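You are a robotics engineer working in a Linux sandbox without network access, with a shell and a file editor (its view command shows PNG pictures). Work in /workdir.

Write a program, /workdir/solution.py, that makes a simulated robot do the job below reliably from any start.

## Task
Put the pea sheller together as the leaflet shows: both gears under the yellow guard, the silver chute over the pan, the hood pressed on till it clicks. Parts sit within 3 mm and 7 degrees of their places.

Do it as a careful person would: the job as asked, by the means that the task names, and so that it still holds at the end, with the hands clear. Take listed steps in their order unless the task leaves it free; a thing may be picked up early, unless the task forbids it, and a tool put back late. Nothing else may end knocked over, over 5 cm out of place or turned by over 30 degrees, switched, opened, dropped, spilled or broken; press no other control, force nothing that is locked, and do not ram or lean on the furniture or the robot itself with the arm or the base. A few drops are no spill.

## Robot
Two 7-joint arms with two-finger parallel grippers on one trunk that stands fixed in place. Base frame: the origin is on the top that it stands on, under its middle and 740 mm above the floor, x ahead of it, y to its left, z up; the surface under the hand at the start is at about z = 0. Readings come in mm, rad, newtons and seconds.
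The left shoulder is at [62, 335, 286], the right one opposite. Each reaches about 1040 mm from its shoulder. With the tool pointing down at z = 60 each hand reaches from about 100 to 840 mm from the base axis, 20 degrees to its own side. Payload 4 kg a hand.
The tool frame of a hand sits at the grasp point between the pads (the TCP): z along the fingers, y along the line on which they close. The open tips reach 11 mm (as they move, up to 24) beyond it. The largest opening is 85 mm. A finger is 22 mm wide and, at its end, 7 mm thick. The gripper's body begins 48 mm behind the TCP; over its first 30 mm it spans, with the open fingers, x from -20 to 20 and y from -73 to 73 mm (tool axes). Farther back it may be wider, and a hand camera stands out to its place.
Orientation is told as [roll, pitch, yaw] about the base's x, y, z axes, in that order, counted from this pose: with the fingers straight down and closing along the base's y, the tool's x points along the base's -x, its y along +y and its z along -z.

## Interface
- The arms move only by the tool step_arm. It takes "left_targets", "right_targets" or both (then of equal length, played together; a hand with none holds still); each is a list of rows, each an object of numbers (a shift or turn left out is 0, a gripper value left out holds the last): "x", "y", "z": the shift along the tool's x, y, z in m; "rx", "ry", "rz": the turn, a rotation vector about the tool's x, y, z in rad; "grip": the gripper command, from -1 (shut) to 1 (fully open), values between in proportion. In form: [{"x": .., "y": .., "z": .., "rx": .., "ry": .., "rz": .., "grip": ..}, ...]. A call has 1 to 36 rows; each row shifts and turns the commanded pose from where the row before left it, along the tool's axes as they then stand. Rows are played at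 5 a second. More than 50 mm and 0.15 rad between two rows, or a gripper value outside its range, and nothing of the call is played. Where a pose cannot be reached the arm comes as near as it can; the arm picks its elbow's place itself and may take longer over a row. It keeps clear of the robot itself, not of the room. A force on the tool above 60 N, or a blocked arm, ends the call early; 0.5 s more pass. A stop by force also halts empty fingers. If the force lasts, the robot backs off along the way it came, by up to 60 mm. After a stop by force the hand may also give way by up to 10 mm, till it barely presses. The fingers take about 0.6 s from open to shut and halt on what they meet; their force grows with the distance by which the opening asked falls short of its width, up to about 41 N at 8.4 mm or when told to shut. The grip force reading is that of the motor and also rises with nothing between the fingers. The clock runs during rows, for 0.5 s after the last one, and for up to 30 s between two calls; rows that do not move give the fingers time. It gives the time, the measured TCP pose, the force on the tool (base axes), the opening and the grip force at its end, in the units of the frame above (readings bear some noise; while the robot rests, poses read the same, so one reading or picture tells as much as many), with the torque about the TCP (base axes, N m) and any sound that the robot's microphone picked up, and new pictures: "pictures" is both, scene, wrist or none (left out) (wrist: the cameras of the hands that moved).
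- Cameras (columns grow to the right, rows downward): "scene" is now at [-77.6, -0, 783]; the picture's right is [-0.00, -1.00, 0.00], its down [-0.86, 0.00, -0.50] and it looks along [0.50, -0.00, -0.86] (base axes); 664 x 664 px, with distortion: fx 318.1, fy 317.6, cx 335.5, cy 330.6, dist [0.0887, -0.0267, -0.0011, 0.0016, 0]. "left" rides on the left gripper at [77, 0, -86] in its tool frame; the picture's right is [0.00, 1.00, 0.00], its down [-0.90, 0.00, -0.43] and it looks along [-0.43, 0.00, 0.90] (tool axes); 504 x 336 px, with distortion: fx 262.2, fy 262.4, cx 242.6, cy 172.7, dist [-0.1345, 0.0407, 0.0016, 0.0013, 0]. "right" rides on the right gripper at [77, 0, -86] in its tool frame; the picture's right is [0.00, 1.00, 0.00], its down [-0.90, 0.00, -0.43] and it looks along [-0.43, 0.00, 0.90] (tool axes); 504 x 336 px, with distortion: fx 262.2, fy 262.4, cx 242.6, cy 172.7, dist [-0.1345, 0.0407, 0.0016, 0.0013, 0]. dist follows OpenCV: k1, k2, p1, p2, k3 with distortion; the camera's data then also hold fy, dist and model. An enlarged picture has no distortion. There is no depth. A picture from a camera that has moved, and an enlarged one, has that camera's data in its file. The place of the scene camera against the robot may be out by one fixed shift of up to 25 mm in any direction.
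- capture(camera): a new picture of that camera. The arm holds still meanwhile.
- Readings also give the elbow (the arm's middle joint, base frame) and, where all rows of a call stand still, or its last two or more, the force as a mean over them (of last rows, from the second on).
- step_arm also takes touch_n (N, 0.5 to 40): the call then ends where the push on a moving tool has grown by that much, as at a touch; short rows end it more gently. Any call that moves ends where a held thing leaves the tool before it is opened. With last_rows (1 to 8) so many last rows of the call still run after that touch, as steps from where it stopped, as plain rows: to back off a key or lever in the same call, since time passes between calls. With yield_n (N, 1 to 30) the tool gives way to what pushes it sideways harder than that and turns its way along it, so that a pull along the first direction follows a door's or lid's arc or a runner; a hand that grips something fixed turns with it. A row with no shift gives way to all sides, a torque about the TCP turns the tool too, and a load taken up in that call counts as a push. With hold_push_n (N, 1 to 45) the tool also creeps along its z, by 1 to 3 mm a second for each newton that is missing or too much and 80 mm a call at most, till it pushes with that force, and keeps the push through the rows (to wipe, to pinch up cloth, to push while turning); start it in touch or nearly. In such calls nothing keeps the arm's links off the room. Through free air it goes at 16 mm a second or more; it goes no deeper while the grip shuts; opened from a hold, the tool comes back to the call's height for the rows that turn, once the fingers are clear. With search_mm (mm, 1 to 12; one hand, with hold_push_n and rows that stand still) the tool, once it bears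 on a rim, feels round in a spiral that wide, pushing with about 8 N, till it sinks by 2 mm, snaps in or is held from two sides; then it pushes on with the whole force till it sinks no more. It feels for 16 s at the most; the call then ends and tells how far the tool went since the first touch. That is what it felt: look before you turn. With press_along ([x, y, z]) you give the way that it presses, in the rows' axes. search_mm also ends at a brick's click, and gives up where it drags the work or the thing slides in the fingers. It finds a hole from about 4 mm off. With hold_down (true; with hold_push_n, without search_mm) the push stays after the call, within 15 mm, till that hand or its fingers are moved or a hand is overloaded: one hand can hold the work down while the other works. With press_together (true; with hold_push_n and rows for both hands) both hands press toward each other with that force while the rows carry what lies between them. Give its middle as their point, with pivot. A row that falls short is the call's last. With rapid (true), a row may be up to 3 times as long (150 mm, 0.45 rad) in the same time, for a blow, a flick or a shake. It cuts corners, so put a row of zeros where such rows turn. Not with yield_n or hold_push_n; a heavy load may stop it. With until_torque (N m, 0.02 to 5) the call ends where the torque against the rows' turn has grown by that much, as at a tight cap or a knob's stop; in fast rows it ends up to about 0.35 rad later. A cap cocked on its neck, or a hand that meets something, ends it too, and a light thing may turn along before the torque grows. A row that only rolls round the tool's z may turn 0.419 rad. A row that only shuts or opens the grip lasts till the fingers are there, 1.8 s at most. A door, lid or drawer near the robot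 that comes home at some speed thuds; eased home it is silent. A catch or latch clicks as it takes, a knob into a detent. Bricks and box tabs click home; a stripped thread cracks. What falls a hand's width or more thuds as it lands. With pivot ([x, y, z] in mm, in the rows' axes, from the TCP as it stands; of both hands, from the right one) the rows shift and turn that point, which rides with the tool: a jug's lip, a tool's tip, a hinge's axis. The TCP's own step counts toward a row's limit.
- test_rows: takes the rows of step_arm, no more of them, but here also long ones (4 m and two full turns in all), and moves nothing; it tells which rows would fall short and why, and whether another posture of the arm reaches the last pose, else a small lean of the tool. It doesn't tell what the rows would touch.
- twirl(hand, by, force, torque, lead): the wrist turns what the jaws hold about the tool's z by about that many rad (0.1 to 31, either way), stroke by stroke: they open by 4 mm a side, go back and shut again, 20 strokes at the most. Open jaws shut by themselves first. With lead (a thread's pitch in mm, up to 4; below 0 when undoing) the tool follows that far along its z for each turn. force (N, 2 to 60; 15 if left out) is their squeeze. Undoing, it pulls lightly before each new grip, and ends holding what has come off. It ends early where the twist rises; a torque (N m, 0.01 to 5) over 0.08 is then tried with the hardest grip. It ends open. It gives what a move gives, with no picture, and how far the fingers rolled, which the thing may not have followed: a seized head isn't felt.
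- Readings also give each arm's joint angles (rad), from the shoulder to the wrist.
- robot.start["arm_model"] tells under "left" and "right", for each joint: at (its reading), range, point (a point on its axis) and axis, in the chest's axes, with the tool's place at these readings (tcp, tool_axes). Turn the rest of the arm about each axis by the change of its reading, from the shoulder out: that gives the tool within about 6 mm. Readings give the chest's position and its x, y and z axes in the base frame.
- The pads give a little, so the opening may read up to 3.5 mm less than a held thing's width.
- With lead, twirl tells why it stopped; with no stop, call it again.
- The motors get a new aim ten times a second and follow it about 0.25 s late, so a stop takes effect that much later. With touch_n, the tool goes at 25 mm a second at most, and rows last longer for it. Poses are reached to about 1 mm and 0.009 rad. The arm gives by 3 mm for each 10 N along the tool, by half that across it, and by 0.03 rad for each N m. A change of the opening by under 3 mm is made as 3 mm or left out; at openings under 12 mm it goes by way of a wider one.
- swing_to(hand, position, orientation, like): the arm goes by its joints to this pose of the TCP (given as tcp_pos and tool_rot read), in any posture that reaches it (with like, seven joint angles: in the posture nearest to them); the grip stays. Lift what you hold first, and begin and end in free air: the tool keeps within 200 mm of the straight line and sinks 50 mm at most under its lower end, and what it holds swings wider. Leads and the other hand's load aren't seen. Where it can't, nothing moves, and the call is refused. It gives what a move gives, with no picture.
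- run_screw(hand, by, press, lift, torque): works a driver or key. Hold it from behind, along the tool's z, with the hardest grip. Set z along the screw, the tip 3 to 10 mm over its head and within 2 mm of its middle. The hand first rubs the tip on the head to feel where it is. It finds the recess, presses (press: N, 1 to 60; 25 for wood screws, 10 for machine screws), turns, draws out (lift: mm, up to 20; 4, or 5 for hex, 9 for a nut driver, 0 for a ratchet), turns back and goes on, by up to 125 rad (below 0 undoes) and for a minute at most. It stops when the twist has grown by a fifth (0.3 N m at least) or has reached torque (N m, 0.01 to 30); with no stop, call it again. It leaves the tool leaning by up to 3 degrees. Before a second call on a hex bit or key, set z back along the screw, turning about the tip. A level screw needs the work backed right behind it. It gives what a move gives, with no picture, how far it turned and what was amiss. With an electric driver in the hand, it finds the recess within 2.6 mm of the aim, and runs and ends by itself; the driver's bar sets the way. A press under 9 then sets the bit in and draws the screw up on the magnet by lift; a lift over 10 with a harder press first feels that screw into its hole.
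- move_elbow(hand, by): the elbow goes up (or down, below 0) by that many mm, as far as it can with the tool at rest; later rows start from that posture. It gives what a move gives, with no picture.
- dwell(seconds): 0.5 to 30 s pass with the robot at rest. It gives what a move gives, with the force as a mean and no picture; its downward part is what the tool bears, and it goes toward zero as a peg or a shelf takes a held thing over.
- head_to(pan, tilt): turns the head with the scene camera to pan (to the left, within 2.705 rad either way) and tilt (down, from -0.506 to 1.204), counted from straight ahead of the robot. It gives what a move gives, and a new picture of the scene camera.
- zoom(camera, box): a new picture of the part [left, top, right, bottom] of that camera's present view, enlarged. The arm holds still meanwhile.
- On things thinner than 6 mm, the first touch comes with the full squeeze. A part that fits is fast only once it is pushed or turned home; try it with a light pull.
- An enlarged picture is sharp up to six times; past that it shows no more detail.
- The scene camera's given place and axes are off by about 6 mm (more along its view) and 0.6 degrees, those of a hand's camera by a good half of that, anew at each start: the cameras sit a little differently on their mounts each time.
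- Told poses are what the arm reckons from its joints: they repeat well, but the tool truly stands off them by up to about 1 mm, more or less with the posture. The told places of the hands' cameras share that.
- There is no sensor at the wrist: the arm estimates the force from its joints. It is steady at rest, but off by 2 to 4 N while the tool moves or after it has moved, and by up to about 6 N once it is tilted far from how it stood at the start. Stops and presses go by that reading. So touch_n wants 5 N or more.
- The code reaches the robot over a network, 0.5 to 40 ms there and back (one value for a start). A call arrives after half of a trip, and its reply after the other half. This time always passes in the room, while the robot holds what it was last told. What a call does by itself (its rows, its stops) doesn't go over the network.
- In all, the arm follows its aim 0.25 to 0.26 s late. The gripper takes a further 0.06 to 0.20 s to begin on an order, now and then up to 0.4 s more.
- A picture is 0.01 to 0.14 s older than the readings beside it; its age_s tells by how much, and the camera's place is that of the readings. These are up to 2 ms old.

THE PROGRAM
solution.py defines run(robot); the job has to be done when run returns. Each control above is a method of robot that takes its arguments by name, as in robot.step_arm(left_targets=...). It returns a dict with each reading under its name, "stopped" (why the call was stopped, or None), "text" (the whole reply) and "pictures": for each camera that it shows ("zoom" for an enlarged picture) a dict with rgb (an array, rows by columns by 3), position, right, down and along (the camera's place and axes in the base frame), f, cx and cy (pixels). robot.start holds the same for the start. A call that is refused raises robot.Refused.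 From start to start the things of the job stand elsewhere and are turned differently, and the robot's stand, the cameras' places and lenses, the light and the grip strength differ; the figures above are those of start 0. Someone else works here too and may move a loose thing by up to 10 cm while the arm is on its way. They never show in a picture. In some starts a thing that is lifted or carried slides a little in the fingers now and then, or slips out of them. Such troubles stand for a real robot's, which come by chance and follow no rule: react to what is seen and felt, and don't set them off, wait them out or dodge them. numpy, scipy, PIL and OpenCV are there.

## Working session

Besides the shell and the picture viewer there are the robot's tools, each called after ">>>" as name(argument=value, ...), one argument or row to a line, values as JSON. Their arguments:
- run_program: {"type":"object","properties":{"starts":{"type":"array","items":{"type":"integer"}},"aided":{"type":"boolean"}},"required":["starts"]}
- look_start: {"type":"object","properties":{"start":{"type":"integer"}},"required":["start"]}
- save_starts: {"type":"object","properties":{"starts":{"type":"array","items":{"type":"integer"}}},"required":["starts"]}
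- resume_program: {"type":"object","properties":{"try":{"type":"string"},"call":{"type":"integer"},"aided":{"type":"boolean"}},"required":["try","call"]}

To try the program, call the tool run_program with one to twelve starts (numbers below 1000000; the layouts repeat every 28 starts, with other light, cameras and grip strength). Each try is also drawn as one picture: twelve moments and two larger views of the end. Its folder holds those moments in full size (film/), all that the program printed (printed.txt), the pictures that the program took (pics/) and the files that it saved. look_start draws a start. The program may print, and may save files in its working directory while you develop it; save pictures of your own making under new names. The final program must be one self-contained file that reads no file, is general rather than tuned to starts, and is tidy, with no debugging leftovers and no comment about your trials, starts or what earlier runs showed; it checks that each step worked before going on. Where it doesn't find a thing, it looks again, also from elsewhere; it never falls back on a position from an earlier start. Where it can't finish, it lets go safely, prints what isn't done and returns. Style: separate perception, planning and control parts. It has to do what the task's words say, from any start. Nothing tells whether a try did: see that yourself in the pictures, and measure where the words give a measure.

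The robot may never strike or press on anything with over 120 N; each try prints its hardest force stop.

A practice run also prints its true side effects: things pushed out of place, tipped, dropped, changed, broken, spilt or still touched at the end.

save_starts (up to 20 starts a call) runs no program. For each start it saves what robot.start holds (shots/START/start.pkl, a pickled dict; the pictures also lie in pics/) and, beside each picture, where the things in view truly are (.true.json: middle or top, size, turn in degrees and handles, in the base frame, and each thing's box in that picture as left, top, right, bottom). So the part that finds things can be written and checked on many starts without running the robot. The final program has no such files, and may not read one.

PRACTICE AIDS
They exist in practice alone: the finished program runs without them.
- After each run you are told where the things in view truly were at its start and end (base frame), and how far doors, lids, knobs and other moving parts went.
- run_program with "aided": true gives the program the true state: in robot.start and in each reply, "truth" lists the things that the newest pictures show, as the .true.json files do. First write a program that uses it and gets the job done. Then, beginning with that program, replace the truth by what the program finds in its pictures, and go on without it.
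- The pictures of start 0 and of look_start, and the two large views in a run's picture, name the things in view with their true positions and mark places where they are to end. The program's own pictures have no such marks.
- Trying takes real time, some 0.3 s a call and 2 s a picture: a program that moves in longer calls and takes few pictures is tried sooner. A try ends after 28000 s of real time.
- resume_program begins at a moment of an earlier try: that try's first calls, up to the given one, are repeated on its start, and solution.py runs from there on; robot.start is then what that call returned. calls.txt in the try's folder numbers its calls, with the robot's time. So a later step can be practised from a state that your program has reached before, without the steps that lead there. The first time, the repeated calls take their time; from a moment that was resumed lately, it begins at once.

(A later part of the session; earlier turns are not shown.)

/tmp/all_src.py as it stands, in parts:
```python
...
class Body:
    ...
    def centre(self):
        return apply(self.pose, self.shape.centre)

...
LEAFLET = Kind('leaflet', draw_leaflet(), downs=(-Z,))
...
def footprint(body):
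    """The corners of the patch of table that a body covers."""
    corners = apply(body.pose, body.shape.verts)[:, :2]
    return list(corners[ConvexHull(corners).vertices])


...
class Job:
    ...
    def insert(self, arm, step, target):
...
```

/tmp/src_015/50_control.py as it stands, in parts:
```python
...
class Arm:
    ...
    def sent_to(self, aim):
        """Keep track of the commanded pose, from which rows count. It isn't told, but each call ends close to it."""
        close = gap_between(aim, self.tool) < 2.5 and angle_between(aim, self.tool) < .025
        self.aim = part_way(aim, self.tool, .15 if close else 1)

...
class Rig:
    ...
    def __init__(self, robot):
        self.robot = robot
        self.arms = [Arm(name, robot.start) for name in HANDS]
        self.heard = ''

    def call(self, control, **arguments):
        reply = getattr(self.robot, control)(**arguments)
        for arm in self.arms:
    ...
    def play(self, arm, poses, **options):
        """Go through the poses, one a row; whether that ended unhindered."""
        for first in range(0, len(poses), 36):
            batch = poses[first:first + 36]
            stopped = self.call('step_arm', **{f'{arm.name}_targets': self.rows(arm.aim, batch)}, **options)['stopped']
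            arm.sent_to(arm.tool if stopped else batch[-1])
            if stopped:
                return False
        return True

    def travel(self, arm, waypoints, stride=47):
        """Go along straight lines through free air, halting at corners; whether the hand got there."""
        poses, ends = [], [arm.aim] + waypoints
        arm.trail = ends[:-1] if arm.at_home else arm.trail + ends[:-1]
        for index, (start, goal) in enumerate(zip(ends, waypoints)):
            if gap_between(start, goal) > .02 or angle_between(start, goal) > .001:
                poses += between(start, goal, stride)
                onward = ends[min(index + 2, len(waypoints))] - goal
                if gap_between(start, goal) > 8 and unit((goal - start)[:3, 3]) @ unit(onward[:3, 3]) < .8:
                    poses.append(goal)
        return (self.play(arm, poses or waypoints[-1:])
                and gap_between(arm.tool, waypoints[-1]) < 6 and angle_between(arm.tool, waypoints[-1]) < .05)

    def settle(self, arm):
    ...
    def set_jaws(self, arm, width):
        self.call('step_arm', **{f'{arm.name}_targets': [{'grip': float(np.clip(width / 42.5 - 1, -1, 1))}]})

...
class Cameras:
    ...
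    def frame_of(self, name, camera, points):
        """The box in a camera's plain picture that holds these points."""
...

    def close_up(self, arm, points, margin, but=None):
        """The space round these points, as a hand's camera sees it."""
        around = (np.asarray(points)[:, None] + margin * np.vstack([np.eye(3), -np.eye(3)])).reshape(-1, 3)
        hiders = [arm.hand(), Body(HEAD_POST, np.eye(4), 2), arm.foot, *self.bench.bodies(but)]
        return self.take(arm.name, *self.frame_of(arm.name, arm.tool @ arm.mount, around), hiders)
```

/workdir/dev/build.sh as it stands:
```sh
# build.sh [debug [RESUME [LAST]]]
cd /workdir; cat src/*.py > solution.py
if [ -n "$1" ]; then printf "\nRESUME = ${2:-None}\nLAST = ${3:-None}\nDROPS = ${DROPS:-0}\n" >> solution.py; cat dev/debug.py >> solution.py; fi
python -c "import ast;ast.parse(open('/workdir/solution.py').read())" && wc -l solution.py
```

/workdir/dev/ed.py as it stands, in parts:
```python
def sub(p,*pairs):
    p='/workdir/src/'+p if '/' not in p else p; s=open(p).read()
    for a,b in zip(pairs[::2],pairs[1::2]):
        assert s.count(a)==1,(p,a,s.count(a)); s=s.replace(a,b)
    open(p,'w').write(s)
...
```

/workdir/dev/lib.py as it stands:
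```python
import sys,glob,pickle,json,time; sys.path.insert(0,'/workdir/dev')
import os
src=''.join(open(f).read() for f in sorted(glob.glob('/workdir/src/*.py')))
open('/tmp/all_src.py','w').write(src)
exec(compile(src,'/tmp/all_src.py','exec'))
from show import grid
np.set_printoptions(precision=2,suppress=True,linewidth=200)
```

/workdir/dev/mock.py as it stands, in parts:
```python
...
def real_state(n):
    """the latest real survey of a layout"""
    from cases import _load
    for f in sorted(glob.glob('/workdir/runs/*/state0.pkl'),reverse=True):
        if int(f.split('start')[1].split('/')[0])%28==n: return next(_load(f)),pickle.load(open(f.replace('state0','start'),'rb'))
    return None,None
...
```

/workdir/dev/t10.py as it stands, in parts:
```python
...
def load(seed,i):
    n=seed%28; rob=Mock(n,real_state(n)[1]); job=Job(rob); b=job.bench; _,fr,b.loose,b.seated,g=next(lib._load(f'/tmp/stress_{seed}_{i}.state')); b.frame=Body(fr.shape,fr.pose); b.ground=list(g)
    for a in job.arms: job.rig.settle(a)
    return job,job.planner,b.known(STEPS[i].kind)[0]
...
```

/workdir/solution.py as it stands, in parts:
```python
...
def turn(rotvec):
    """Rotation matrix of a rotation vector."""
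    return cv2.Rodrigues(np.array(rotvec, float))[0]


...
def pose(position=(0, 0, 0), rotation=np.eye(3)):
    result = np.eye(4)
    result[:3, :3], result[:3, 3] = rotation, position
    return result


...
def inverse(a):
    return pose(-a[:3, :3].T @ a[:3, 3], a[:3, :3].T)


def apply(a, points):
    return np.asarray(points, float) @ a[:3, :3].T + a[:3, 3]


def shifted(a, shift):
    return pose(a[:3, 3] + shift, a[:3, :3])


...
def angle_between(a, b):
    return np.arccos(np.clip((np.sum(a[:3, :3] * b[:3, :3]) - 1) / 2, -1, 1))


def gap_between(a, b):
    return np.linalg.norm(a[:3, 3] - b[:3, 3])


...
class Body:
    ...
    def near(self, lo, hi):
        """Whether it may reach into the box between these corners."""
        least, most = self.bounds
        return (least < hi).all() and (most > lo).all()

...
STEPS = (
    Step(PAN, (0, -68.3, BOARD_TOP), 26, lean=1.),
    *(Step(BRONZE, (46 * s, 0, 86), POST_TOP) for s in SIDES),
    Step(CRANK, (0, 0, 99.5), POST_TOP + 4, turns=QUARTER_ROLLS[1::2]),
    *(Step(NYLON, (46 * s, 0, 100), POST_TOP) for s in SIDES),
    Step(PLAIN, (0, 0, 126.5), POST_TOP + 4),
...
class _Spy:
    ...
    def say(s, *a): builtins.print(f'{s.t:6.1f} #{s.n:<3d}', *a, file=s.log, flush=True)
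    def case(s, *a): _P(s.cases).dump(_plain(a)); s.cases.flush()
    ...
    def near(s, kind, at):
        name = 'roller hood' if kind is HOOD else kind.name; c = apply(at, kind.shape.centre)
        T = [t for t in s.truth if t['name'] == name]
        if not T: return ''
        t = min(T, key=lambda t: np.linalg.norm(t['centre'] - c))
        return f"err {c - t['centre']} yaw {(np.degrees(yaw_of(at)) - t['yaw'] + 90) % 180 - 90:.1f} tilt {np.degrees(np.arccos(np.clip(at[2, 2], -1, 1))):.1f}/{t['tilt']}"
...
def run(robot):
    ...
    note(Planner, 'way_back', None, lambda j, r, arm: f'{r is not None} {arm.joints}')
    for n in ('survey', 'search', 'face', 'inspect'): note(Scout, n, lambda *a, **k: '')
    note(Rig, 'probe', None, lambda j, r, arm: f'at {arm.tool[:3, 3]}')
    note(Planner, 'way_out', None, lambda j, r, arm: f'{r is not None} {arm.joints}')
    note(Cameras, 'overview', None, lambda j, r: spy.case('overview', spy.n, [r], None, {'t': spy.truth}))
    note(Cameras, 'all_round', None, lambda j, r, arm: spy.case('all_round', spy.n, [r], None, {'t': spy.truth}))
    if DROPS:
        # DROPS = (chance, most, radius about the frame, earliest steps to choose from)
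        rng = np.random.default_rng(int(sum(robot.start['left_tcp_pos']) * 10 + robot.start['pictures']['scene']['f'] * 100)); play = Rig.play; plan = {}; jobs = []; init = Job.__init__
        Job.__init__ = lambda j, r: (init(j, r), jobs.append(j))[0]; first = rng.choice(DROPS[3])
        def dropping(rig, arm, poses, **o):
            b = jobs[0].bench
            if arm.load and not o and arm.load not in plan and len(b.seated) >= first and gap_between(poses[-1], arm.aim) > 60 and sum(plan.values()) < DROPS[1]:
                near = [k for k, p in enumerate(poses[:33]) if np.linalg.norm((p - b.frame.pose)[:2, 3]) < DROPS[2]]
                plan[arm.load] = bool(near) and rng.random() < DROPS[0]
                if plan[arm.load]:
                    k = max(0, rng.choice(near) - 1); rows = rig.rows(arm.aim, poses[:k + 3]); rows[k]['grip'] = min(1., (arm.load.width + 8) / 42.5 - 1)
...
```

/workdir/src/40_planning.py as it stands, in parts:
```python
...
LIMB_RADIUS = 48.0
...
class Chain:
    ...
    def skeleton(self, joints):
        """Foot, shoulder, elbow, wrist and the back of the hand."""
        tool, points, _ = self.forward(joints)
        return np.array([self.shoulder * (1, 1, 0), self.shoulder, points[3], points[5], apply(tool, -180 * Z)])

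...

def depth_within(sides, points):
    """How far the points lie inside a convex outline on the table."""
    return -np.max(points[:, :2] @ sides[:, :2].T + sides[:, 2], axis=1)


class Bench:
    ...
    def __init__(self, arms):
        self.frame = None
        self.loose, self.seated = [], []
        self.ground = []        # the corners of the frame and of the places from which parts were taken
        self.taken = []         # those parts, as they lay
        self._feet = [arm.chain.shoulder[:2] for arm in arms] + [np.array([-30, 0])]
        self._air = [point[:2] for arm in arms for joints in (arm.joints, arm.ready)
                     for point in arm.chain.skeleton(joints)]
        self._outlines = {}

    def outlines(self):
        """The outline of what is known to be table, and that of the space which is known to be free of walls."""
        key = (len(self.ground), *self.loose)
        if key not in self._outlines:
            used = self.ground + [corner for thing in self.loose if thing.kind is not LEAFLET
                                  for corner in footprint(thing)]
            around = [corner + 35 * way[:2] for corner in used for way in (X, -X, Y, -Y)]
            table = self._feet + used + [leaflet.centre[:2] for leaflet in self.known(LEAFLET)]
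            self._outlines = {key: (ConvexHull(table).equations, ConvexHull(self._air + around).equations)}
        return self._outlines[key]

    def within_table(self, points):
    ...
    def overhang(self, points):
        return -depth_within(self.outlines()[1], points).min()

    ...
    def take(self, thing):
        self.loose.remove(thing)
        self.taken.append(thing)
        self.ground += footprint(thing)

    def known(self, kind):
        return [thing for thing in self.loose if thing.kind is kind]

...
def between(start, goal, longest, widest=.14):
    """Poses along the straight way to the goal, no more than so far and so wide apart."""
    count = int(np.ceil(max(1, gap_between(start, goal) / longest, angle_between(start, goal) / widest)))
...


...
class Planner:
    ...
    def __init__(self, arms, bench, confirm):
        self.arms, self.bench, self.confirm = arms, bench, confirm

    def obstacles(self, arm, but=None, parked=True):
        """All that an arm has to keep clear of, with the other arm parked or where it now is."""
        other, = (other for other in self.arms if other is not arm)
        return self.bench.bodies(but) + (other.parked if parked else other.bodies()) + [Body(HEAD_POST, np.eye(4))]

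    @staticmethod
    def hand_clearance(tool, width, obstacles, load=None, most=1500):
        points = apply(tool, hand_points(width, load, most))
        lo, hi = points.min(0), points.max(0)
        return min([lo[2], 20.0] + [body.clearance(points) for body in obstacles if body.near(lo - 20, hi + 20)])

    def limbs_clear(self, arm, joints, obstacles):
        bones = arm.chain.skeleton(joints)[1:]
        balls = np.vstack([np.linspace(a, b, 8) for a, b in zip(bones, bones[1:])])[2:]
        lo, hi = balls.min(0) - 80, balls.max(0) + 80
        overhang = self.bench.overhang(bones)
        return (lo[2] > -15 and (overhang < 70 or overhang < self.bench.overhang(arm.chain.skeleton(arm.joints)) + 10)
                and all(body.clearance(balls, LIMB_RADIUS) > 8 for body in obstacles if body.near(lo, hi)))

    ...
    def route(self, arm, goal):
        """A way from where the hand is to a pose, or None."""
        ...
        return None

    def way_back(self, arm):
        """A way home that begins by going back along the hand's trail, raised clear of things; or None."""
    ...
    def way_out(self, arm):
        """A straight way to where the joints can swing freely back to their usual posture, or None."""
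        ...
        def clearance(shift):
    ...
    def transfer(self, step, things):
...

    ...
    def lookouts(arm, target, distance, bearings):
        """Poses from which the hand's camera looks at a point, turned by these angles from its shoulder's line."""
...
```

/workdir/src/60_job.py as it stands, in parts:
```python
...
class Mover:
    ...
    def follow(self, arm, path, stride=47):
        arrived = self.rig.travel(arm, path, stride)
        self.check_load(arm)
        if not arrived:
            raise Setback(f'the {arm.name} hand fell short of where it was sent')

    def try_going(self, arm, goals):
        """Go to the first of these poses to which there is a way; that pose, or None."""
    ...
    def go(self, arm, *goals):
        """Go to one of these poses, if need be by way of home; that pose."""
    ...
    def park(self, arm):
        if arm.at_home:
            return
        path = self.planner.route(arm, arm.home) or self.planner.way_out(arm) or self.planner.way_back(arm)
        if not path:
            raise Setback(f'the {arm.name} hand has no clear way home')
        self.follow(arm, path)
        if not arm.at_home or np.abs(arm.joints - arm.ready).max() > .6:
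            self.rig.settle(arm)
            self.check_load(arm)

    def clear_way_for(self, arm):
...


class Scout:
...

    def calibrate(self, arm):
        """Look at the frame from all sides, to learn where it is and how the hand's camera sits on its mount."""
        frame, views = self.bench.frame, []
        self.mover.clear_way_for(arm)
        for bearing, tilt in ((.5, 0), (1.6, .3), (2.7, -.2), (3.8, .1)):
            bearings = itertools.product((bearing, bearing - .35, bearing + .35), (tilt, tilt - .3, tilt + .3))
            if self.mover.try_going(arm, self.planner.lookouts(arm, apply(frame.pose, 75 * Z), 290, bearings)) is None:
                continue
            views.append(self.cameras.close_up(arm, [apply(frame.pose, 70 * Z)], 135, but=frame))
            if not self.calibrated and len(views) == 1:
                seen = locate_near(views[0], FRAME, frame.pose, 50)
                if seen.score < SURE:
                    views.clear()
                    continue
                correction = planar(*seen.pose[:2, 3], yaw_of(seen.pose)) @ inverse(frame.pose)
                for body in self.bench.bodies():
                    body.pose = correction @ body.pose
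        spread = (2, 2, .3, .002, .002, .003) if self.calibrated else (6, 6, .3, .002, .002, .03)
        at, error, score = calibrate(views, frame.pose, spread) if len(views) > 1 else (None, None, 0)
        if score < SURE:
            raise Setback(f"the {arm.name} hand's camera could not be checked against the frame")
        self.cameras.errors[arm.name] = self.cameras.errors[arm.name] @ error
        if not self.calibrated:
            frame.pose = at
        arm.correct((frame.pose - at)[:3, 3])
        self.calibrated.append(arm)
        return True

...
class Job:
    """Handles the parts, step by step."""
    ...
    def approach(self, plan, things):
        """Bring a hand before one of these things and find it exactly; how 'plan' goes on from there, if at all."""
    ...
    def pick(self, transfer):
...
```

View /workdir/view/a.png

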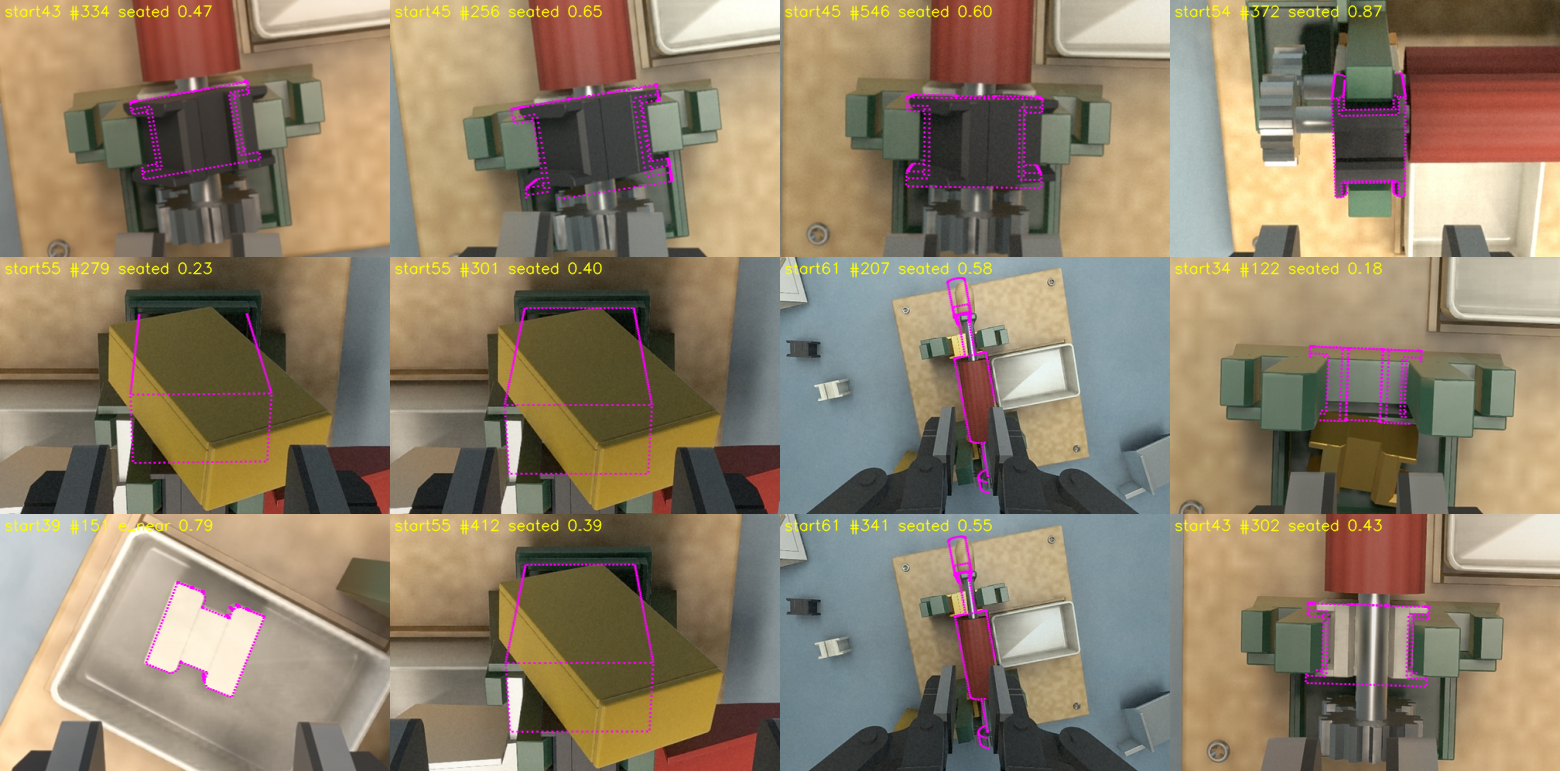

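```bash
cd /workdir/dev && cat mock.py | cut -c1-220; cat mockall.sh odd.sh; python - <<'EOF'
import pickle,numpy as np
L=pickle.load(open('layouts.pkl','rb'))
print(type(L),len(L))
k=list(L)[0] if isinstance(L,dict) else 0
print(str(L[k])[:600])
EOF
```

```text
from lib import *
import lib, traceback
from colours2 import KN,truth_pose
LAY=pickle.load(open('/workdir/dev/layouts.pkl','rb'))
class Mock:
    class Refused(Exception): pass
    def __init__(s,n,st=None):
        s.start=st or pickle.load(open(f'/workdir/shots/{n}/start.pkl','rb')); s.arms={h:Arm(h,s.start) for h in HANDS}; s.t=0; s.calls=0; s.tests=0; s.swings=0; s.job=None; s.minclear=99
        for a in s.arms.values(): a.tool=a.chain.forward(a.joints)[0]
    def reply(s):
        r=dict(stopped=None,text='',t=s.t)
        for h,a in s.arms.items():
            r.update({h+'_tcp_pos':a.tool[:3,3],h+'_tool_rot':Rotation.from_matrix(a.tool[:3,:3]@TOOL_DOWN.T).as_euler('xyz'),h+'_joint angles':a.joints,h+'_gripper_width':a.width,h+'_force':[0,0,0],h+'_grip_force':0})
        return r
    def step_arm(s,left_targets=None,right_targets=None,**kw):
        s.calls+=1; n=0
        for h,rows in (('left',left_targets),('right',right_targets)):
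            a=s.arms[h]; T=a.tool; assert rows is None or 0<len(rows)<=36; n=max(n,len(rows or []))
            for r in rows or []:
                d=np.array([r.get(k,0) for k in('x','y','z','rx','ry','rz')])*[1000,1000,1000,1,1,1]
                assert np.linalg.norm(d[:3])<=50 and np.linalg.norm(d[3:])<=.15,d
                if 'grip' in r: a.width=(r['grip']+1)*42.5; a.width=max(a.width,getattr(s,'block',0)); s.t+=.4
                if np.abs(d).max()>0:
                    T=T@nudge(d); q=a.chain.follow(a.joints,T)
                    if q is None: print('   MOCK: out of reach',h,a.joints,T[:3,3])
                    else: a.joints,a.tool=q,T
        s.t+=.2*n+.5
        return s.reply()
    def swing_to(s,hand,position,orientation,like):
        a=s.arms[hand]; s.swings+=1; a.joints=np.array(like); a.tool=a.chain.forward(a.joints)[0]; s.t+=5; return s.reply()
    def test_rows(s,**kw): s.tests+=1; return dict(text='every row is in reach')
def real_state(n):
    """the latest real survey of a layout"""
    from cases import _load
    for f in sorted(glob.glob('/workdir/runs/*/state0.pkl'),reverse=True):
        if int(f.split('start')[1].split('/')[0])%28==n: return next(_load(f)),pickle.load(open(f.replace('state0','start'),'rb'))
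    return None,None
def resurvey(n):
    """state of the latest real run of a layout, with the survey done anew by the present code"""
    f=f'/tmp/resurvey{n}.pkl'
    from cases import _load
    if os.path.exists(f): return next(_load(f))
def install(job,rob,n,verbose):
    L=LAY[n]; b=job.bench; sc=job.scout; S=resurvey(n) or real_state(n)[0]
    def find_frame():
        sc.overview(); b.frame=Body(FRAME.shape,S[1].pose if S else planar(*L['frame'])); b.ground+=list(apply(b.frame.pose,FRAME.shape.prisms[0].verts)[:,:2])
        lt=[t for t in L['things'] if t['name']=='leaflet']; l=L['leaflet']
        if S: b.loose+=[t for t in S[2] if t.kind is LEAFLET]
        elif lt: b.loose.append(Thing(LEAFLET.shape,planar(*lt[0]['centre'][:2],np.radians(lt[0]['yaw'])),6,LEAFLET))
        else: b.loose.append(Thing(LEAFLET.shape,planar(*l[:2,3],yaw_of(l)) if l is not None and l[1,3]>150 and n!=24 else planar(*((570,-385,-1.57) if n==7 else (818,280,.1) if n==24 else (740,330,0))),6,LEAFLET))
        return True
    def survey():
        sc.overview()
        if len(b.loose)<3 and not b.seated:
            for t in (S[2] if S else []):
                if t.kind is not LEAFLET: b.add(t.kind,t.pose)
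            for t in L['things']:
                if KN[t['name']] in PARTS and (not S or (b.missing(KN[t['name']]) and all(np.linalg.norm(x.centre-t['centre'])>15 for x in b.loose))): b.add(KN[t['name']],truth_pose(t))
            for r in L['rest'] if not S else []: b.add(REST,r)
    sc.find_frame=find_frame; sc.survey=survey; sc.search=lambda *a:None
    class V: pass
    def view(*a,**k): v=V(); v.hiders=b.bodies(); return v
    sc.cameras.overview=sc.cameras.close_up=view
    lib.locate_near=lambda v,k,at,r:Sighting(at,1,1); lib.calibrate=lambda v,f,s:(f,np.eye(4),1); lib.likelihood=lambda k,s:s.score; lib.locate_lying=lambda *a:Sighting(np.eye(4))
    lib.locate_held=lambda v,k,t,g:Sighting(t@g,1,1); lib.refine=lambda v,s,g,*a:Sighting(g,1,1); lib.locate_seated=lambda v,k,at:Sighting(at,1,1)
    job.rig.press=lambda a,n:setattr(job.rig,'heard','snap')
    pick=job.pick
    def p2(tr):
        rob.block=tr.grasp.pinch.width; t=tr.thing.pose@tr.grasp.closing
        job.log.append(f"{tr.thing.kind.name[:5]}:{tr.arm.name[0]}{np.degrees(lean_of(t)):.0f}"+('' if not tr.laying else '*%.0f/%.0f'%(np.degrees(lean_of(tr.target@tr.grasp.held)),np.degrees(angle_between(tr.target,tr.l
        if verbose: print(job.log[-1],tr.opening,t[:3,3],tr.arm.joints,'t',rob.t,'cpu',time.process_time())
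        pick(tr); rob.block=0
    job.pick=p2; job.log=[]
if __name__=='__main__':
  for n in eval(sys.argv[1]):
    rob=Mock(n,real_state(n)[1]); t0=time.process_time(); out=[]; J=lib.Job
    def mk(r):
        j=J(r); install(j,r,n,len(sys.argv)>2); rob.job=j; return j
    lib.Job=mk; lib.print=lambda *a:(out.append(' '.join(map(str,a))) or (len(sys.argv)>2 and print(*a))) if 'put together' not in str(a[0]) else None
    try: lib.run(rob)
    except Exception: out.append(traceback.format_exc()[-900:])
    lib.Job=J
    print(n,f'sim {rob.t:.0f} cpu {time.process_time()-t0:.0f} calls {rob.calls} tests {rob.tests} sw {rob.swings}',' '.join(rob.job.log),'|',*dict.fromkeys(out),flush=True)
export OMP_NUM_THREADS=1 OPENBLAS_NUM_THREADS=1; cd /workdir/dev
(python mock.py "${1:-range(0,28,2)}" > /tmp/a.txt 2>&1 & python mock.py "${2:-range(1,28,2)}" > /tmp/b.txt 2>&1; wait); cat /tmp/a.txt /tmp/b.txt | sort -n -s -k1,1
export OMP_NUM_THREADS=1 OPENBLAS_NUM_THREADS=1; cd /workdir/dev; rm -f /tmp/stress_*
(python odd.py "list($1)[0::2]" > /tmp/a.txt 2>&1 & python odd.py "list($1)[1::2]" > /tmp/b.txt 2>&1; wait); cat /tmp/a.txt /tmp/b.txt
<class 'dict'> 28
{'frame': (np.float64(491.2901023649946), np.float64(-28.896664273781024), np.float64(-0.0025558179447017614)), 'leaflet': array([[ 9.98574309e-01, -5.33793025e-02,  1.66969177e-06,
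         6.52539775e+02],
       [ 5.33793024e-02,  9.98574308e-01,  4.78892122e-05,
         3.01427257e+02],
       [-4.22360404e-06, -4.77318100e-05,  9.99999999e-01,
         7.64443872e-03],
       [ 0.00000000e+00,  0.00000000e+00,  0.00000000e+00,
         1.00000000e+00]]), 'rest': [array([[ 8.54868169e-01, -5.18845220e-01,  2.25542992e-04,
         7.40143052e+02],
       [ 5.18844547e-01,  8.54866172e-01,
```

```bash
cd /workdir/dev && cat > t18.py <<'EOF'
from mock import *
for n in range(28):
    S,st=real_state(n)
    parts=[t for t in S[2] if t.kind is not LEAFLET]; l=[t for t in S[2] if t.kind is LEAFLET]
    P=np.array([c for t in parts for c in footprint(t)])
    print(n,'parts x',P[:,0].min().round(),P[:,0].max().round(),'y',P[:,1].min().round(),P[:,1].max().round(),'leaflet',[ (t.centre[:2].round(),np.array(footprint(t))[:,1].max().round()) for t in l])
EOF
python t18.py
```

```text
0 parts x 110.0 976.0 y -335.0 207.0 leaflet [(array([678., 302.]), np.float64(410.0))]
1 parts x -12.0 879.0 y -275.0 186.0 leaflet [(array([619., 312.]), np.float64(424.0))]
2 parts x 9.0 889.0 y -294.0 213.0 leaflet [(array([717., 306.]), np.float64(421.0))]
3 parts x 19.0 996.0 y -334.0 156.0 leaflet [(array([717., 288.]), np.float64(388.0))]
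4 parts x -26.0 948.0 y -275.0 214.0 leaflet [(array([747., 285.]), np.float64(405.0))]
5 parts x 136.0 970.0 y -313.0 216.0 leaflet [(array([832., 249.]), np.float64(352.0))]
6 parts x 12.0 852.0 y -364.0 179.0 leaflet [(array([806., 213.]), np.float64(329.0))]
7 parts x 64.0 539.0 y -566.0 277.0 leaflet [(array([ 659., -400.]), np.float64(-181.0))]
8 parts x 40.0 975.0 y -326.0 235.0 leaflet [(array([844., 287.]), np.float64(400.0))]
9 parts x 123.0 953.0 y -306.0 201.0 leaflet [(array([816., 293.]), np.float64(403.0))]
10 parts x 12.0 1052.0 y -289.0 150.0 leaflet [(array([697., 297.]), np.float64(395.0))]
11 parts x 80.0 953.0 y -336.0 144.0 leaflet [(array([826., 294.]), np.float64(404.0))]
12 parts x -3.0 986.0 y -342.0 184.0 leaflet [(array([776., 307.]), np.float64(413.0))]
13 parts x 33.0 925.0 y -330.0 191.0 leaflet [(array([785., 276.]), np.float64(383.0))]
14 parts x 212.0 890.0 y -330.0 148.0 leaflet [(array([735., 262.]), np.float64(359.0))]
15 parts x 135.0 992.0 y -269.0 299.0 leaflet [(array([726., 254.]), np.float64(368.0))]
16 parts x 47.0 965.0 y -280.0 153.0 leaflet [(array([800., 284.]), np.float64(383.0))]
17 parts x -4.0 964.0 y -353.0 159.0 leaflet [(array([697., 307.]), np.float64(420.0))]
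18 parts x 132.0 985.0 y -354.0 258.0 leaflet [(array([810., 265.]), np.float64(363.0))]
19 parts x 62.0 933.0 y -309.0 135.0 leaflet [(array([801., 278.]), np.float64(407.0))]
20 parts x 10.0 511.0 y -498.0 347.0 leaflet [(array([ 570., -386.]), np.float64(-170.0))]
21 parts x 63.0 1025.0 y -275.0 203.0 leaflet [(array([711., 322.]), np.float64(432.0))]
22 parts x 79.0 932.0 y -314.0 264.0 leaflet [(array([791., 278.]), np.float64(385.0))]
23 parts x 73.0 932.0 y -304.0 234.0 leaflet [(array([838., 271.]), np.float64(397.0))]
24 parts x 121.0 967.0 y -381.0 179.0 leaflet [(array([824., 291.]), np.float64(412.0))]
25 parts x 18.0 899.0 y -250.0 227.0 leaflet [(array([713., 320.]), np.float64(420.0))]
26 parts x 128.0 952.0 y -337.0 264.0 leaflet [(array([789., 322.]), np.float64(426.0))]
27 parts x 164.0 951.0 y -302.0 261.0 leaflet [(array([849., 283.]), np.float64(394.0))]
```

```bash
cd /workdir && cp -r src /tmp/src_017 && python - <<'EOF'
import sys; sys.path.insert(0,'dev')
from ed import *
sub('40_planning.py',
'''def depth_within(sides, points):''','''def ringed(points, radius):
    return [point[:2] + radius * way[:2] for point in points for way in (X, -X, Y, -Y)]


def depth_within(sides, points):''',
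'''        self._feet = [arm.chain.shoulder[:2] for arm in arms] + [np.array([-30, 0])]
        self._air = [point[:2] for arm in arms for joints in (arm.joints, arm.ready)
                     for point in arm.chain.skeleton(joints)]
''','''        self.leeway = 3.0       # how far a limb may stand out of the space that is known to be free of walls
        self._feet = [arm.chain.shoulder[:2] for arm in arms] + [np.array([-30, 0])]
        self._air = [point for arm in arms for point in (*arm.chain.skeleton(arm.joints)[:, :2],
                                                         *ringed(arm.chain.skeleton(arm.ready), 20))]
''',
'''            around = [corner + 35 * way[:2] for corner in used for way in (X, -X, Y, -Y)]
            table = self._feet + used + [leaflet.centre[:2] for leaflet in self.known(LEAFLET)]
            self._outlines = {key: (ConvexHull(table).equations, ConvexHull(self._air + around).equations)}
''','''            table = self._feet + used + [leaflet.centre[:2] for leaflet in self.known(LEAFLET)]
            air = self._air + ringed(used, 50) + ringed(table, 20)
            self._outlines = {key: (ConvexHull(table).equations, ConvexHull(air).equations)}
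''',
'''        return (lo[2] > -15 and (overhang < 70 or overhang < self.bench.overhang(arm.chain.skeleton(arm.joints)) + 10)
                and all(''','''        inside = overhang < self.bench.leeway or overhang < self.bench.overhang(arm.chain.skeleton(arm.joints)[1:]) + 2
        return (lo[2] > -15 and inside
                and all(''')
EOF
cat dev/ed.py; time sh dev/mockall.sh | cut -c1-250
```

```text
def sub(p,*pairs):
    p='/workdir/src/'+p if '/' not in p else p; s=open(p).read()
    for a,b in zip(pairs[::2],pairs[1::2]):
        assert s.count(a)==1,(p,a,s.count(a)); s=s.replace(a,b)
    open(p,'w').write(s)
def block(p,start,end,new):
    p='/workdir/src/'+p if '/' not in p else p; s=open(p).read(); assert s.count(start)==1,(start,s.count(start)); a=s.index(start); b=s.index(end,a+1) if end else len(s)
    open(p,'w').write(s[:a]+new+s[b:])
0 sim 421 cpu 39 calls 189 tests 66 sw 3 pea p:r0 bronz:r0 bronz:l0 crank:r12 nylon:l0 nylon:l0 plain:r29*33/0 plain:l0 press:l0 press:r11 hull :r0 feed :l0 gear :l0 hood:l44*44/0 hood:l0 |
1 sim 376 cpu 10 calls 167 tests 58 sw 1 pea p:l0 bronz:r0 bronz:r0 crank:r5 nylon:r0 nylon:r0 plain:r11 press:l0 press:l0 hull :r0 feed :l0 gear :r0 hood:r33p1 |
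2 sim 384 cpu 5 calls 167 tests 59 sw 1 pea p:l0 bronz:r0 bronz:r0 crank:r12 nylon:r0 nylon:l0 plain:r0 press:l0 press:l0 hull :l0 feed :r0 gear :r0 hood:l33 |
3 sim 414 cpu 10 calls 189 tests 66 sw 1 pea p:r0 bronz:r0 bronz:l0 crank:r22*22/0 crank:r12 nylon:l0 nylon:l0 plain:l33*33/0 plain:l0 press:l0 press:r0 hull :r0 feed :l0 gear :r0 hood:l33p2 |
4 sim 397 cpu 14 calls 186 tests 64 sw 3 pea p:r0 bronz:r0 bronz:r0*0/0p1 bronz:r0 crank:r22*22/0 crank:r5 nylon:r0 nylon:l0 plain:r0 press:l0 press:r0 hull :l0 feed :l0 gear :l0 hood:l33 |
5 sim 409 cpu 31 calls 191 tests 68 sw 2 pea p:r0 bronz:r0 bronz:l0 crank:r22*22/0 crank:r5 nylon:l0 nylon:l0 plain:l11 press:r0 press:l0 hull :r0 feed :r0 gear :l0 hood:r44*44/0 hood:l0 |
6 sim 384 cpu 18 calls 177 tests 62 sw 1 pea p:r0 bronz:r0 bronz:l11 crank:r12 nylon:l0 nylon:l0 plain:r0*0/0p1 plain:r0 press:r0 press:r0 hull :r0 feed :l0 gear :l0 hood:r0 |
7 sim 353 cpu 10 calls 164 tests 57 sw 1 pea p:r0 bronz:r0 bronz:r0 crank:l12 nylon:r0 nylon:r0 plain:r3 press:l0 press:l0 hull :l0 feed :r0 gear :r0 hood:r0 |
8 sim 425 cpu 15 calls 181 tests 63 sw 3 pea p:r0 bronz:r0 bronz:l0 crank:r22*22/0 crank:r5 nylon:l0 nylon:l0 plain:l11 press:r0 press:r0 hull :r0 feed :l0 gear :r11 hood:l33s0.4 |
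9 sim 396 cpu 15 calls 182 tests 66 sw 2 pea p:r22 bronz:l0 bronz:r0 crank:r12 nylon:l0 nylon:r0 plain:l11 press:r0 press:r0 hull :l0 feed :l0 gear :r0 hood:l44*44/0s0.2 hood:r0 |
10 sim 418 cpu 21 calls 191 tests 67 sw 1 pea p:r0 bronz:l0 bronz:r0 crank:r5 nylon:r0 nylon:l11*11/0p1 nylon:r0 plain:l0 press:l0 press:l0 hull :r0 feed :r0 gear :l0 hood:r55*55/0p1 hood:r0 |
11 sim 376 cpu 9 calls 169 tests 61 sw 3 pea p:l0 bronz:r0 bronz:l0 crank:r12 nylon:l0 nylon:l0 plain:l0 press:r0 press:l0 hull :r0 feed :r0 gear :l0 hood:l33s0.2 |
12 sim 450 cpu 30 calls 194 tests 66 sw 1 pea p:r0 bronz:r0 bronz:l0 crank:r12 nylon:r0 nylon:l0 plain:r44*44/0p1 plain:r0 press:l0 press:l0 hull :r0 feed :l0 gear :l11*11/0 gear :l0 hood:l0 |
13 sim 366 cpu 8 calls 167 tests 60 sw 3 pea p:r0 bronz:l0 bronz:r0 crank:r12 nylon:l0 nylon:r0 plain:l11 press:l0 press:l11 hull :l0 feed :l0 gear :r0 hood:l33 |
14 sim 366 cpu 6 calls 166 tests 58 sw 0 pea p:r0 bronz:r0 bronz:l0 crank:r12 nylon:r0 nylon:l0 plain:l11 press:l0 press:l0 hull :l0 feed :r0 gear :l0 hood:l33p1 |
15 sim 401 cpu 13 calls 186 tests 65 sw 1 pea p:r0 bronz:r0 bronz:r0 crank:r22*22/0 crank:r5 nylon:l0 nylon:r0 plain:l22*22/0 plain:l0 press:r0 press:l0 hull :r0 feed :r0 gear :r0 hood:r33p2 |
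16 sim 434 cpu 11 calls 199 tests 67 sw 2 pea p:r0 bronz:r0 bronz:r11 crank:r22*22/0 crank:r5 nylon:r0 nylon:r0*0/0p1 nylon:r0 plain:l44*44/0 plain:r0 press:r0 press:l0 hull :l0 feed :l0 gear :r0 hood:l0 |
17 sim 393 cpu 8 calls 175 tests 60 sw 2 pea p:l33p2 bronz:l0 bronz:r0 crank:r33*33/0 crank:r5 nylon:r0 nylon:l0 plain:r0 press:r0 press:r0 hull :r0 feed :l0 gear :l0 hood:l0 |
18 sim 393 cpu 10 calls 178 tests 65 sw 1 pea p:r0 bronz:l0 bronz:l0 crank:r12 nylon:l0 nylon:l11 plain:r44*44/0 plain:r0 press:l0 press:r0 hull :r0 feed :l0 gear :r0 hood:l11p1 |
19 sim 444 cpu 10 calls 200 tests 69 sw 4 pea p:r0 bronz:r0 bronz:l0 crank:r22*22/0 crank:r5 nylon:r0 nylon:l0 plain:r33*33/0 plain:r0 press:r0 press:l22*22/0p1 press:r0 hull :r0 feed :r0 gear :l0 hood:l0 |
20 sim 3 cpu 1 calls 1 tests 11 sw 0  | Setback: the right hand has no clear way home. Stopped, as the right hand has no clear way home. Not in place: pea pan, bronze bearing, bronze bearing, crank roller, nylon bearing, nylon bearing, plain roller, 
21 sim 391 cpu 7 calls 176 tests 62 sw 2 pea p:l11 bronz:r0 bronz:r0 crank:r12 nylon:r0 nylon:r0 plain:l0 press:l0 press:l11 hull :r0 feed :l0 gear :r0 hood:l55*55/0s0.4 hood:l0 |
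22 sim 358 cpu 7 calls 166 tests 58 sw 1 pea p:r0 bronz:l0 bronz:r0 crank:r12 nylon:l0 nylon:r0 plain:r0 press:l0 press:l0 hull :l0 feed :l0 gear :l0 hood:l33s0.2 |
23 sim 402 cpu 11 calls 178 tests 61 sw 1 pea p:r0 bronz:r0 bronz:l0 crank:r22*22/0 crank:r5 nylon:l0 nylon:l0 plain:l0 press:r0 press:l0 hull :l0 feed :l0 gear :l11 hood:l33 |
24 sim 415 cpu 11 calls 190 tests 66 sw 1 pea p:r33p2 bronz:r0 bronz:l0 crank:r22*22/0 crank:r5 nylon:l0 nylon:l0 plain:l44*44/0s0.4 plain:r0 press:l0 press:l0 hull :r0 feed :l0 gear :l0 hood:l0 |
25 sim 367 cpu 5 calls 167 tests 60 sw 2 pea p:r0 bronz:l0 bronz:l0 crank:r12 nylon:r0 nylon:r0 plain:r0 press:r0 press:l0 hull :r0 feed :l0 gear :r0 hood:l33 |
26 sim 436 cpu 11 calls 189 tests 65 sw 4 pea p:r0 bronz:r0 bronz:r0 crank:r22*22/0 crank:r5 nylon:l0 nylon:l0 plain:r44*44/0 plain:l0 press:r0 press:l0 hull :l0 feed :r0 gear :r0 hood:r0 |
27 sim 381 cpu 8 calls 178 tests 62 sw 0 pea p:l0 bronz:r0 bronz:l0 crank:r22*22/0 crank:r12 nylon:r0 nylon:r0 plain:r0 press:r0 press:l0 hull :r0 feed :r0 gear :l11 hood:l22 |
real	3m22.848s
user	5m56.181s
sys	0m0.324s
```

```bash
cd /workdir && python - <<'EOF'
import sys; sys.path.insert(0,'dev')
from ed import *
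sub('40_planning.py',
'''        self.leeway = 3.0       # how far a limb may stand out of the space that is known to be free of walls
''','',
'''        self.arms, self.bench, self.confirm = arms, bench, confirm
''','''        self.arms, self.bench, self.confirm = arms, bench, confirm
        self.leeway = 3         # how far a limb may stand out of the space that is known to be free of walls
''',
'''        inside = overhang < self.bench.leeway or overhang < self.bench.overhang(arm.chain.skeleton(arm.joints)[1:]) + 2
        return (lo[2] > -15 and inside
                and all(body.clearance(balls, LIMB_RADIUS) > 8 for body in obstacles if body.near(lo, hi)))
''','''        inside = overhang < self.leeway or overhang < self.bench.overhang(arm.chain.skeleton(arm.joints)[1:]) + 2
        return inside and lo[2] > -15 and all(body.clearance(balls, LIMB_RADIUS) > 8
                                              for body in obstacles if body.near(lo, hi))
''',
'''    @staticmethod
    def strain(arm, tool):''','''    def way_home(self, arm):
        """A way home, or to where the joints can swing there, that takes no more leeway than it must; or None."""
        usual, path = self.leeway, None
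        for self.leeway in (usual, 12, 30, 70):
            path = path or self.route(arm, arm.home) or self.way_out(arm) or self.way_back(arm)
        self.leeway = usual
        return path

    @staticmethod
    def strain(arm, tool):''')
sub('50_control.py',
'''        self.heard = ''

''','''        self.heard = ''
        self.blocked = False        # whether the room stopped an arm in the last rows played

''',
'''            arm.sent_to(arm.tool if stopped else batch[-1])
''','''            arm.sent_to(arm.tool if stopped else batch[-1])
            self.blocked = 'blocked' in (stopped or '')
''',
'''        """Go along straight lines through free air, halting at corners; whether the hand got there."""
''','''        """Go along straight lines through free air, halting at corners; whether the hand got there.
        An arm that is blocked on the way goes back a little."""
''',
'''        return (self.play(arm, poses or waypoints[-1:])
                and gap_between(arm.tool, waypoints[-1]) < 6 and angle_between(arm.tool, waypoints[-1]) < .05)
''','''        unhindered = self.play(arm, poses or waypoints[-1:])
        if self.blocked and poses:
            passed = np.argmin([gap_between(at, arm.tool) + 300 * angle_between(at, arm.tool) for at in poses])
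            self.play(arm, between(arm.aim, (ends[:1] * 2 + poses)[passed], 20))
            self.blocked = True
        return unhindered and gap_between(arm.tool, waypoints[-1]) < 6 and angle_between(arm.tool, waypoints[-1]) < .05
''',
'''    def close_up(self, arm, points, margin, but=None):
        """The space round these points, as a hand's camera sees it."""
''','''    def close_up(self, arm, points, margin, but=None, fine=False):
        """The space round these points, as a hand's camera sees it."""
''',
'''        return self.take(arm.name, *self.frame_of(arm.name, arm.tool @ arm.mount, around), hiders)''',
'''        take = self.tiled if fine else self.take
        return take(arm.name, *self.frame_of(arm.name, arm.tool @ arm.mount, around), hiders)''')
sub('60_job.py',
'''        arrived = self.rig.travel(arm, path, stride)
''','''        arrived = self.rig.travel(arm, path, stride)
        if self.rig.blocked:
            self.planner.leeway = -12
''',
'''self.planner.route(arm, arm.home) or self.planner.way_out(arm) or self.planner.way_back(arm)''','''self.planner.way_home(arm)''',
'''    def calibrate(self, arm):
        """Look at the frame from all sides, to learn where it is and how the hand's camera sits on its mount."""
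        frame, views = self.bench.frame, []
        self.mover.clear_way_for(arm)
        for bearing, tilt in ((.5, 0), (1.6, .3), (2.7, -.2), (3.8, .1)):
            bearings = itertools.product((bearing, bearing - .35, bearing + .35), (tilt, tilt - .3, tilt + .3))
            if self.mover.try_going(arm, self.planner.lookouts(arm, apply(frame.pose, 75 * Z), 290, bearings)) is None:
                continue
            views.append(self.cameras.close_up(arm, [apply(frame.pose, 70 * Z)], 135, but=frame))
''','''    def circle(self, arm, body, **options):
        """Views of a body from up to four sides."""
        self.mover.clear_way_for(arm)
        for bearing, tilt in ((.5, 0), (1.6, .3), (2.7, -.2), (3.8, .1)):
            middle = apply(body.pose, 72 * Z)
            bearings = itertools.product((bearing, bearing - .35, bearing + .35), (tilt, tilt - .3, tilt + .3))
            if self.mover.try_going(arm, self.planner.lookouts(arm, middle, 290, bearings)) is not None:
                yield self.cameras.close_up(arm, [middle], 135, **options)

    def calibrate(self, arm):
        """Look at the frame from all sides, to learn where it is and how the hand's camera sits on its mount."""
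        frame, views = self.bench.frame, []
        for view in self.circle(arm, frame, but=frame):
            views.append(view)
''')
EOF
cat > dev/collect.py <<'EOF'

def _collect():
    fit = Job.fit; state = {}
    def f(j, step):
        spy = j.rig.robot; i = STEPS.index(step)
        if not state:
            rng = state['rng'] = np.random.default_rng(int(abs(sum(spy.start['left_tcp_pos'])) * 10))
            state['k'] = int(rng.choice([0, 1, 1, 1, 2, 3, 4, 6, 7, 9, 10])); state['n'] = 0
        rng = state['rng']
        if i < state['k']: return fit(j, step)
        if state['n'] >= 5: return
        try:
            t = j.approach(lambda th: j.planner.transfer(step, th), j.bench.known(step.kind))
            if not t: return
            j.pick(t); arm = t.arm; state['n'] += 1
            seat = j.bench.seat(step); r = rng.choice([0, 12, 35, 70]); a = rng.uniform(0, 7)
            tool = arm.tool if t.laying else t.target @ inverse(arm.load.grip)
            low = apply(tool @ arm.load.grip, step.kind.shape.verts)[:, 2].min()
            goal = pose(np.r_[seat[:2, 3] + r * np.array([np.cos(a), np.sin(a)]), tool[2, 3] - low + 166], tool[:3, :3] @ turn(rng.normal(0, .05, 3)))
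            j.mover.go(arm, goal); j.rig.set_jaws(arm, 85); arm.load = None
            j.rig.travel(arm, [shifted(arm.tool, 50 * Z)])
            views = list(j.scout.circle(arm, j.bench.frame, fine=True))
            spy.case('astray', spy.n, [views, step.kind, j.bench.frame.pose, i], None, {'t': spy.truth})
            spy.say('PRINT', 'CASE', step.kind.name, len(views), spy.near(step.kind, seat))
        except Setback as e:
            spy.say('PRINT', e)
            for arm in j.arms:
                if arm.load: j.rig.set_jaws(arm, 85); arm.load = None
    Job.fit = f
_collect()
EOF
cd dev && python mock.py "[20]" | cut -c1-250; cd .. && sh dev/build.sh debug && cat dev/collect.py >> solution.py
```

```text
20 sim 393 cpu 17 calls 178 tests 65 sw 4 pea p:l0 bronz:l0 bronz:r0 crank:l44*44/0s0.2 crank:r5 nylon:r0 nylon:l0 plain:l0 press:r0 press:r11 hull :r0 feed :r0 gear :l0 hood:r0 |
2642 solution.py
```

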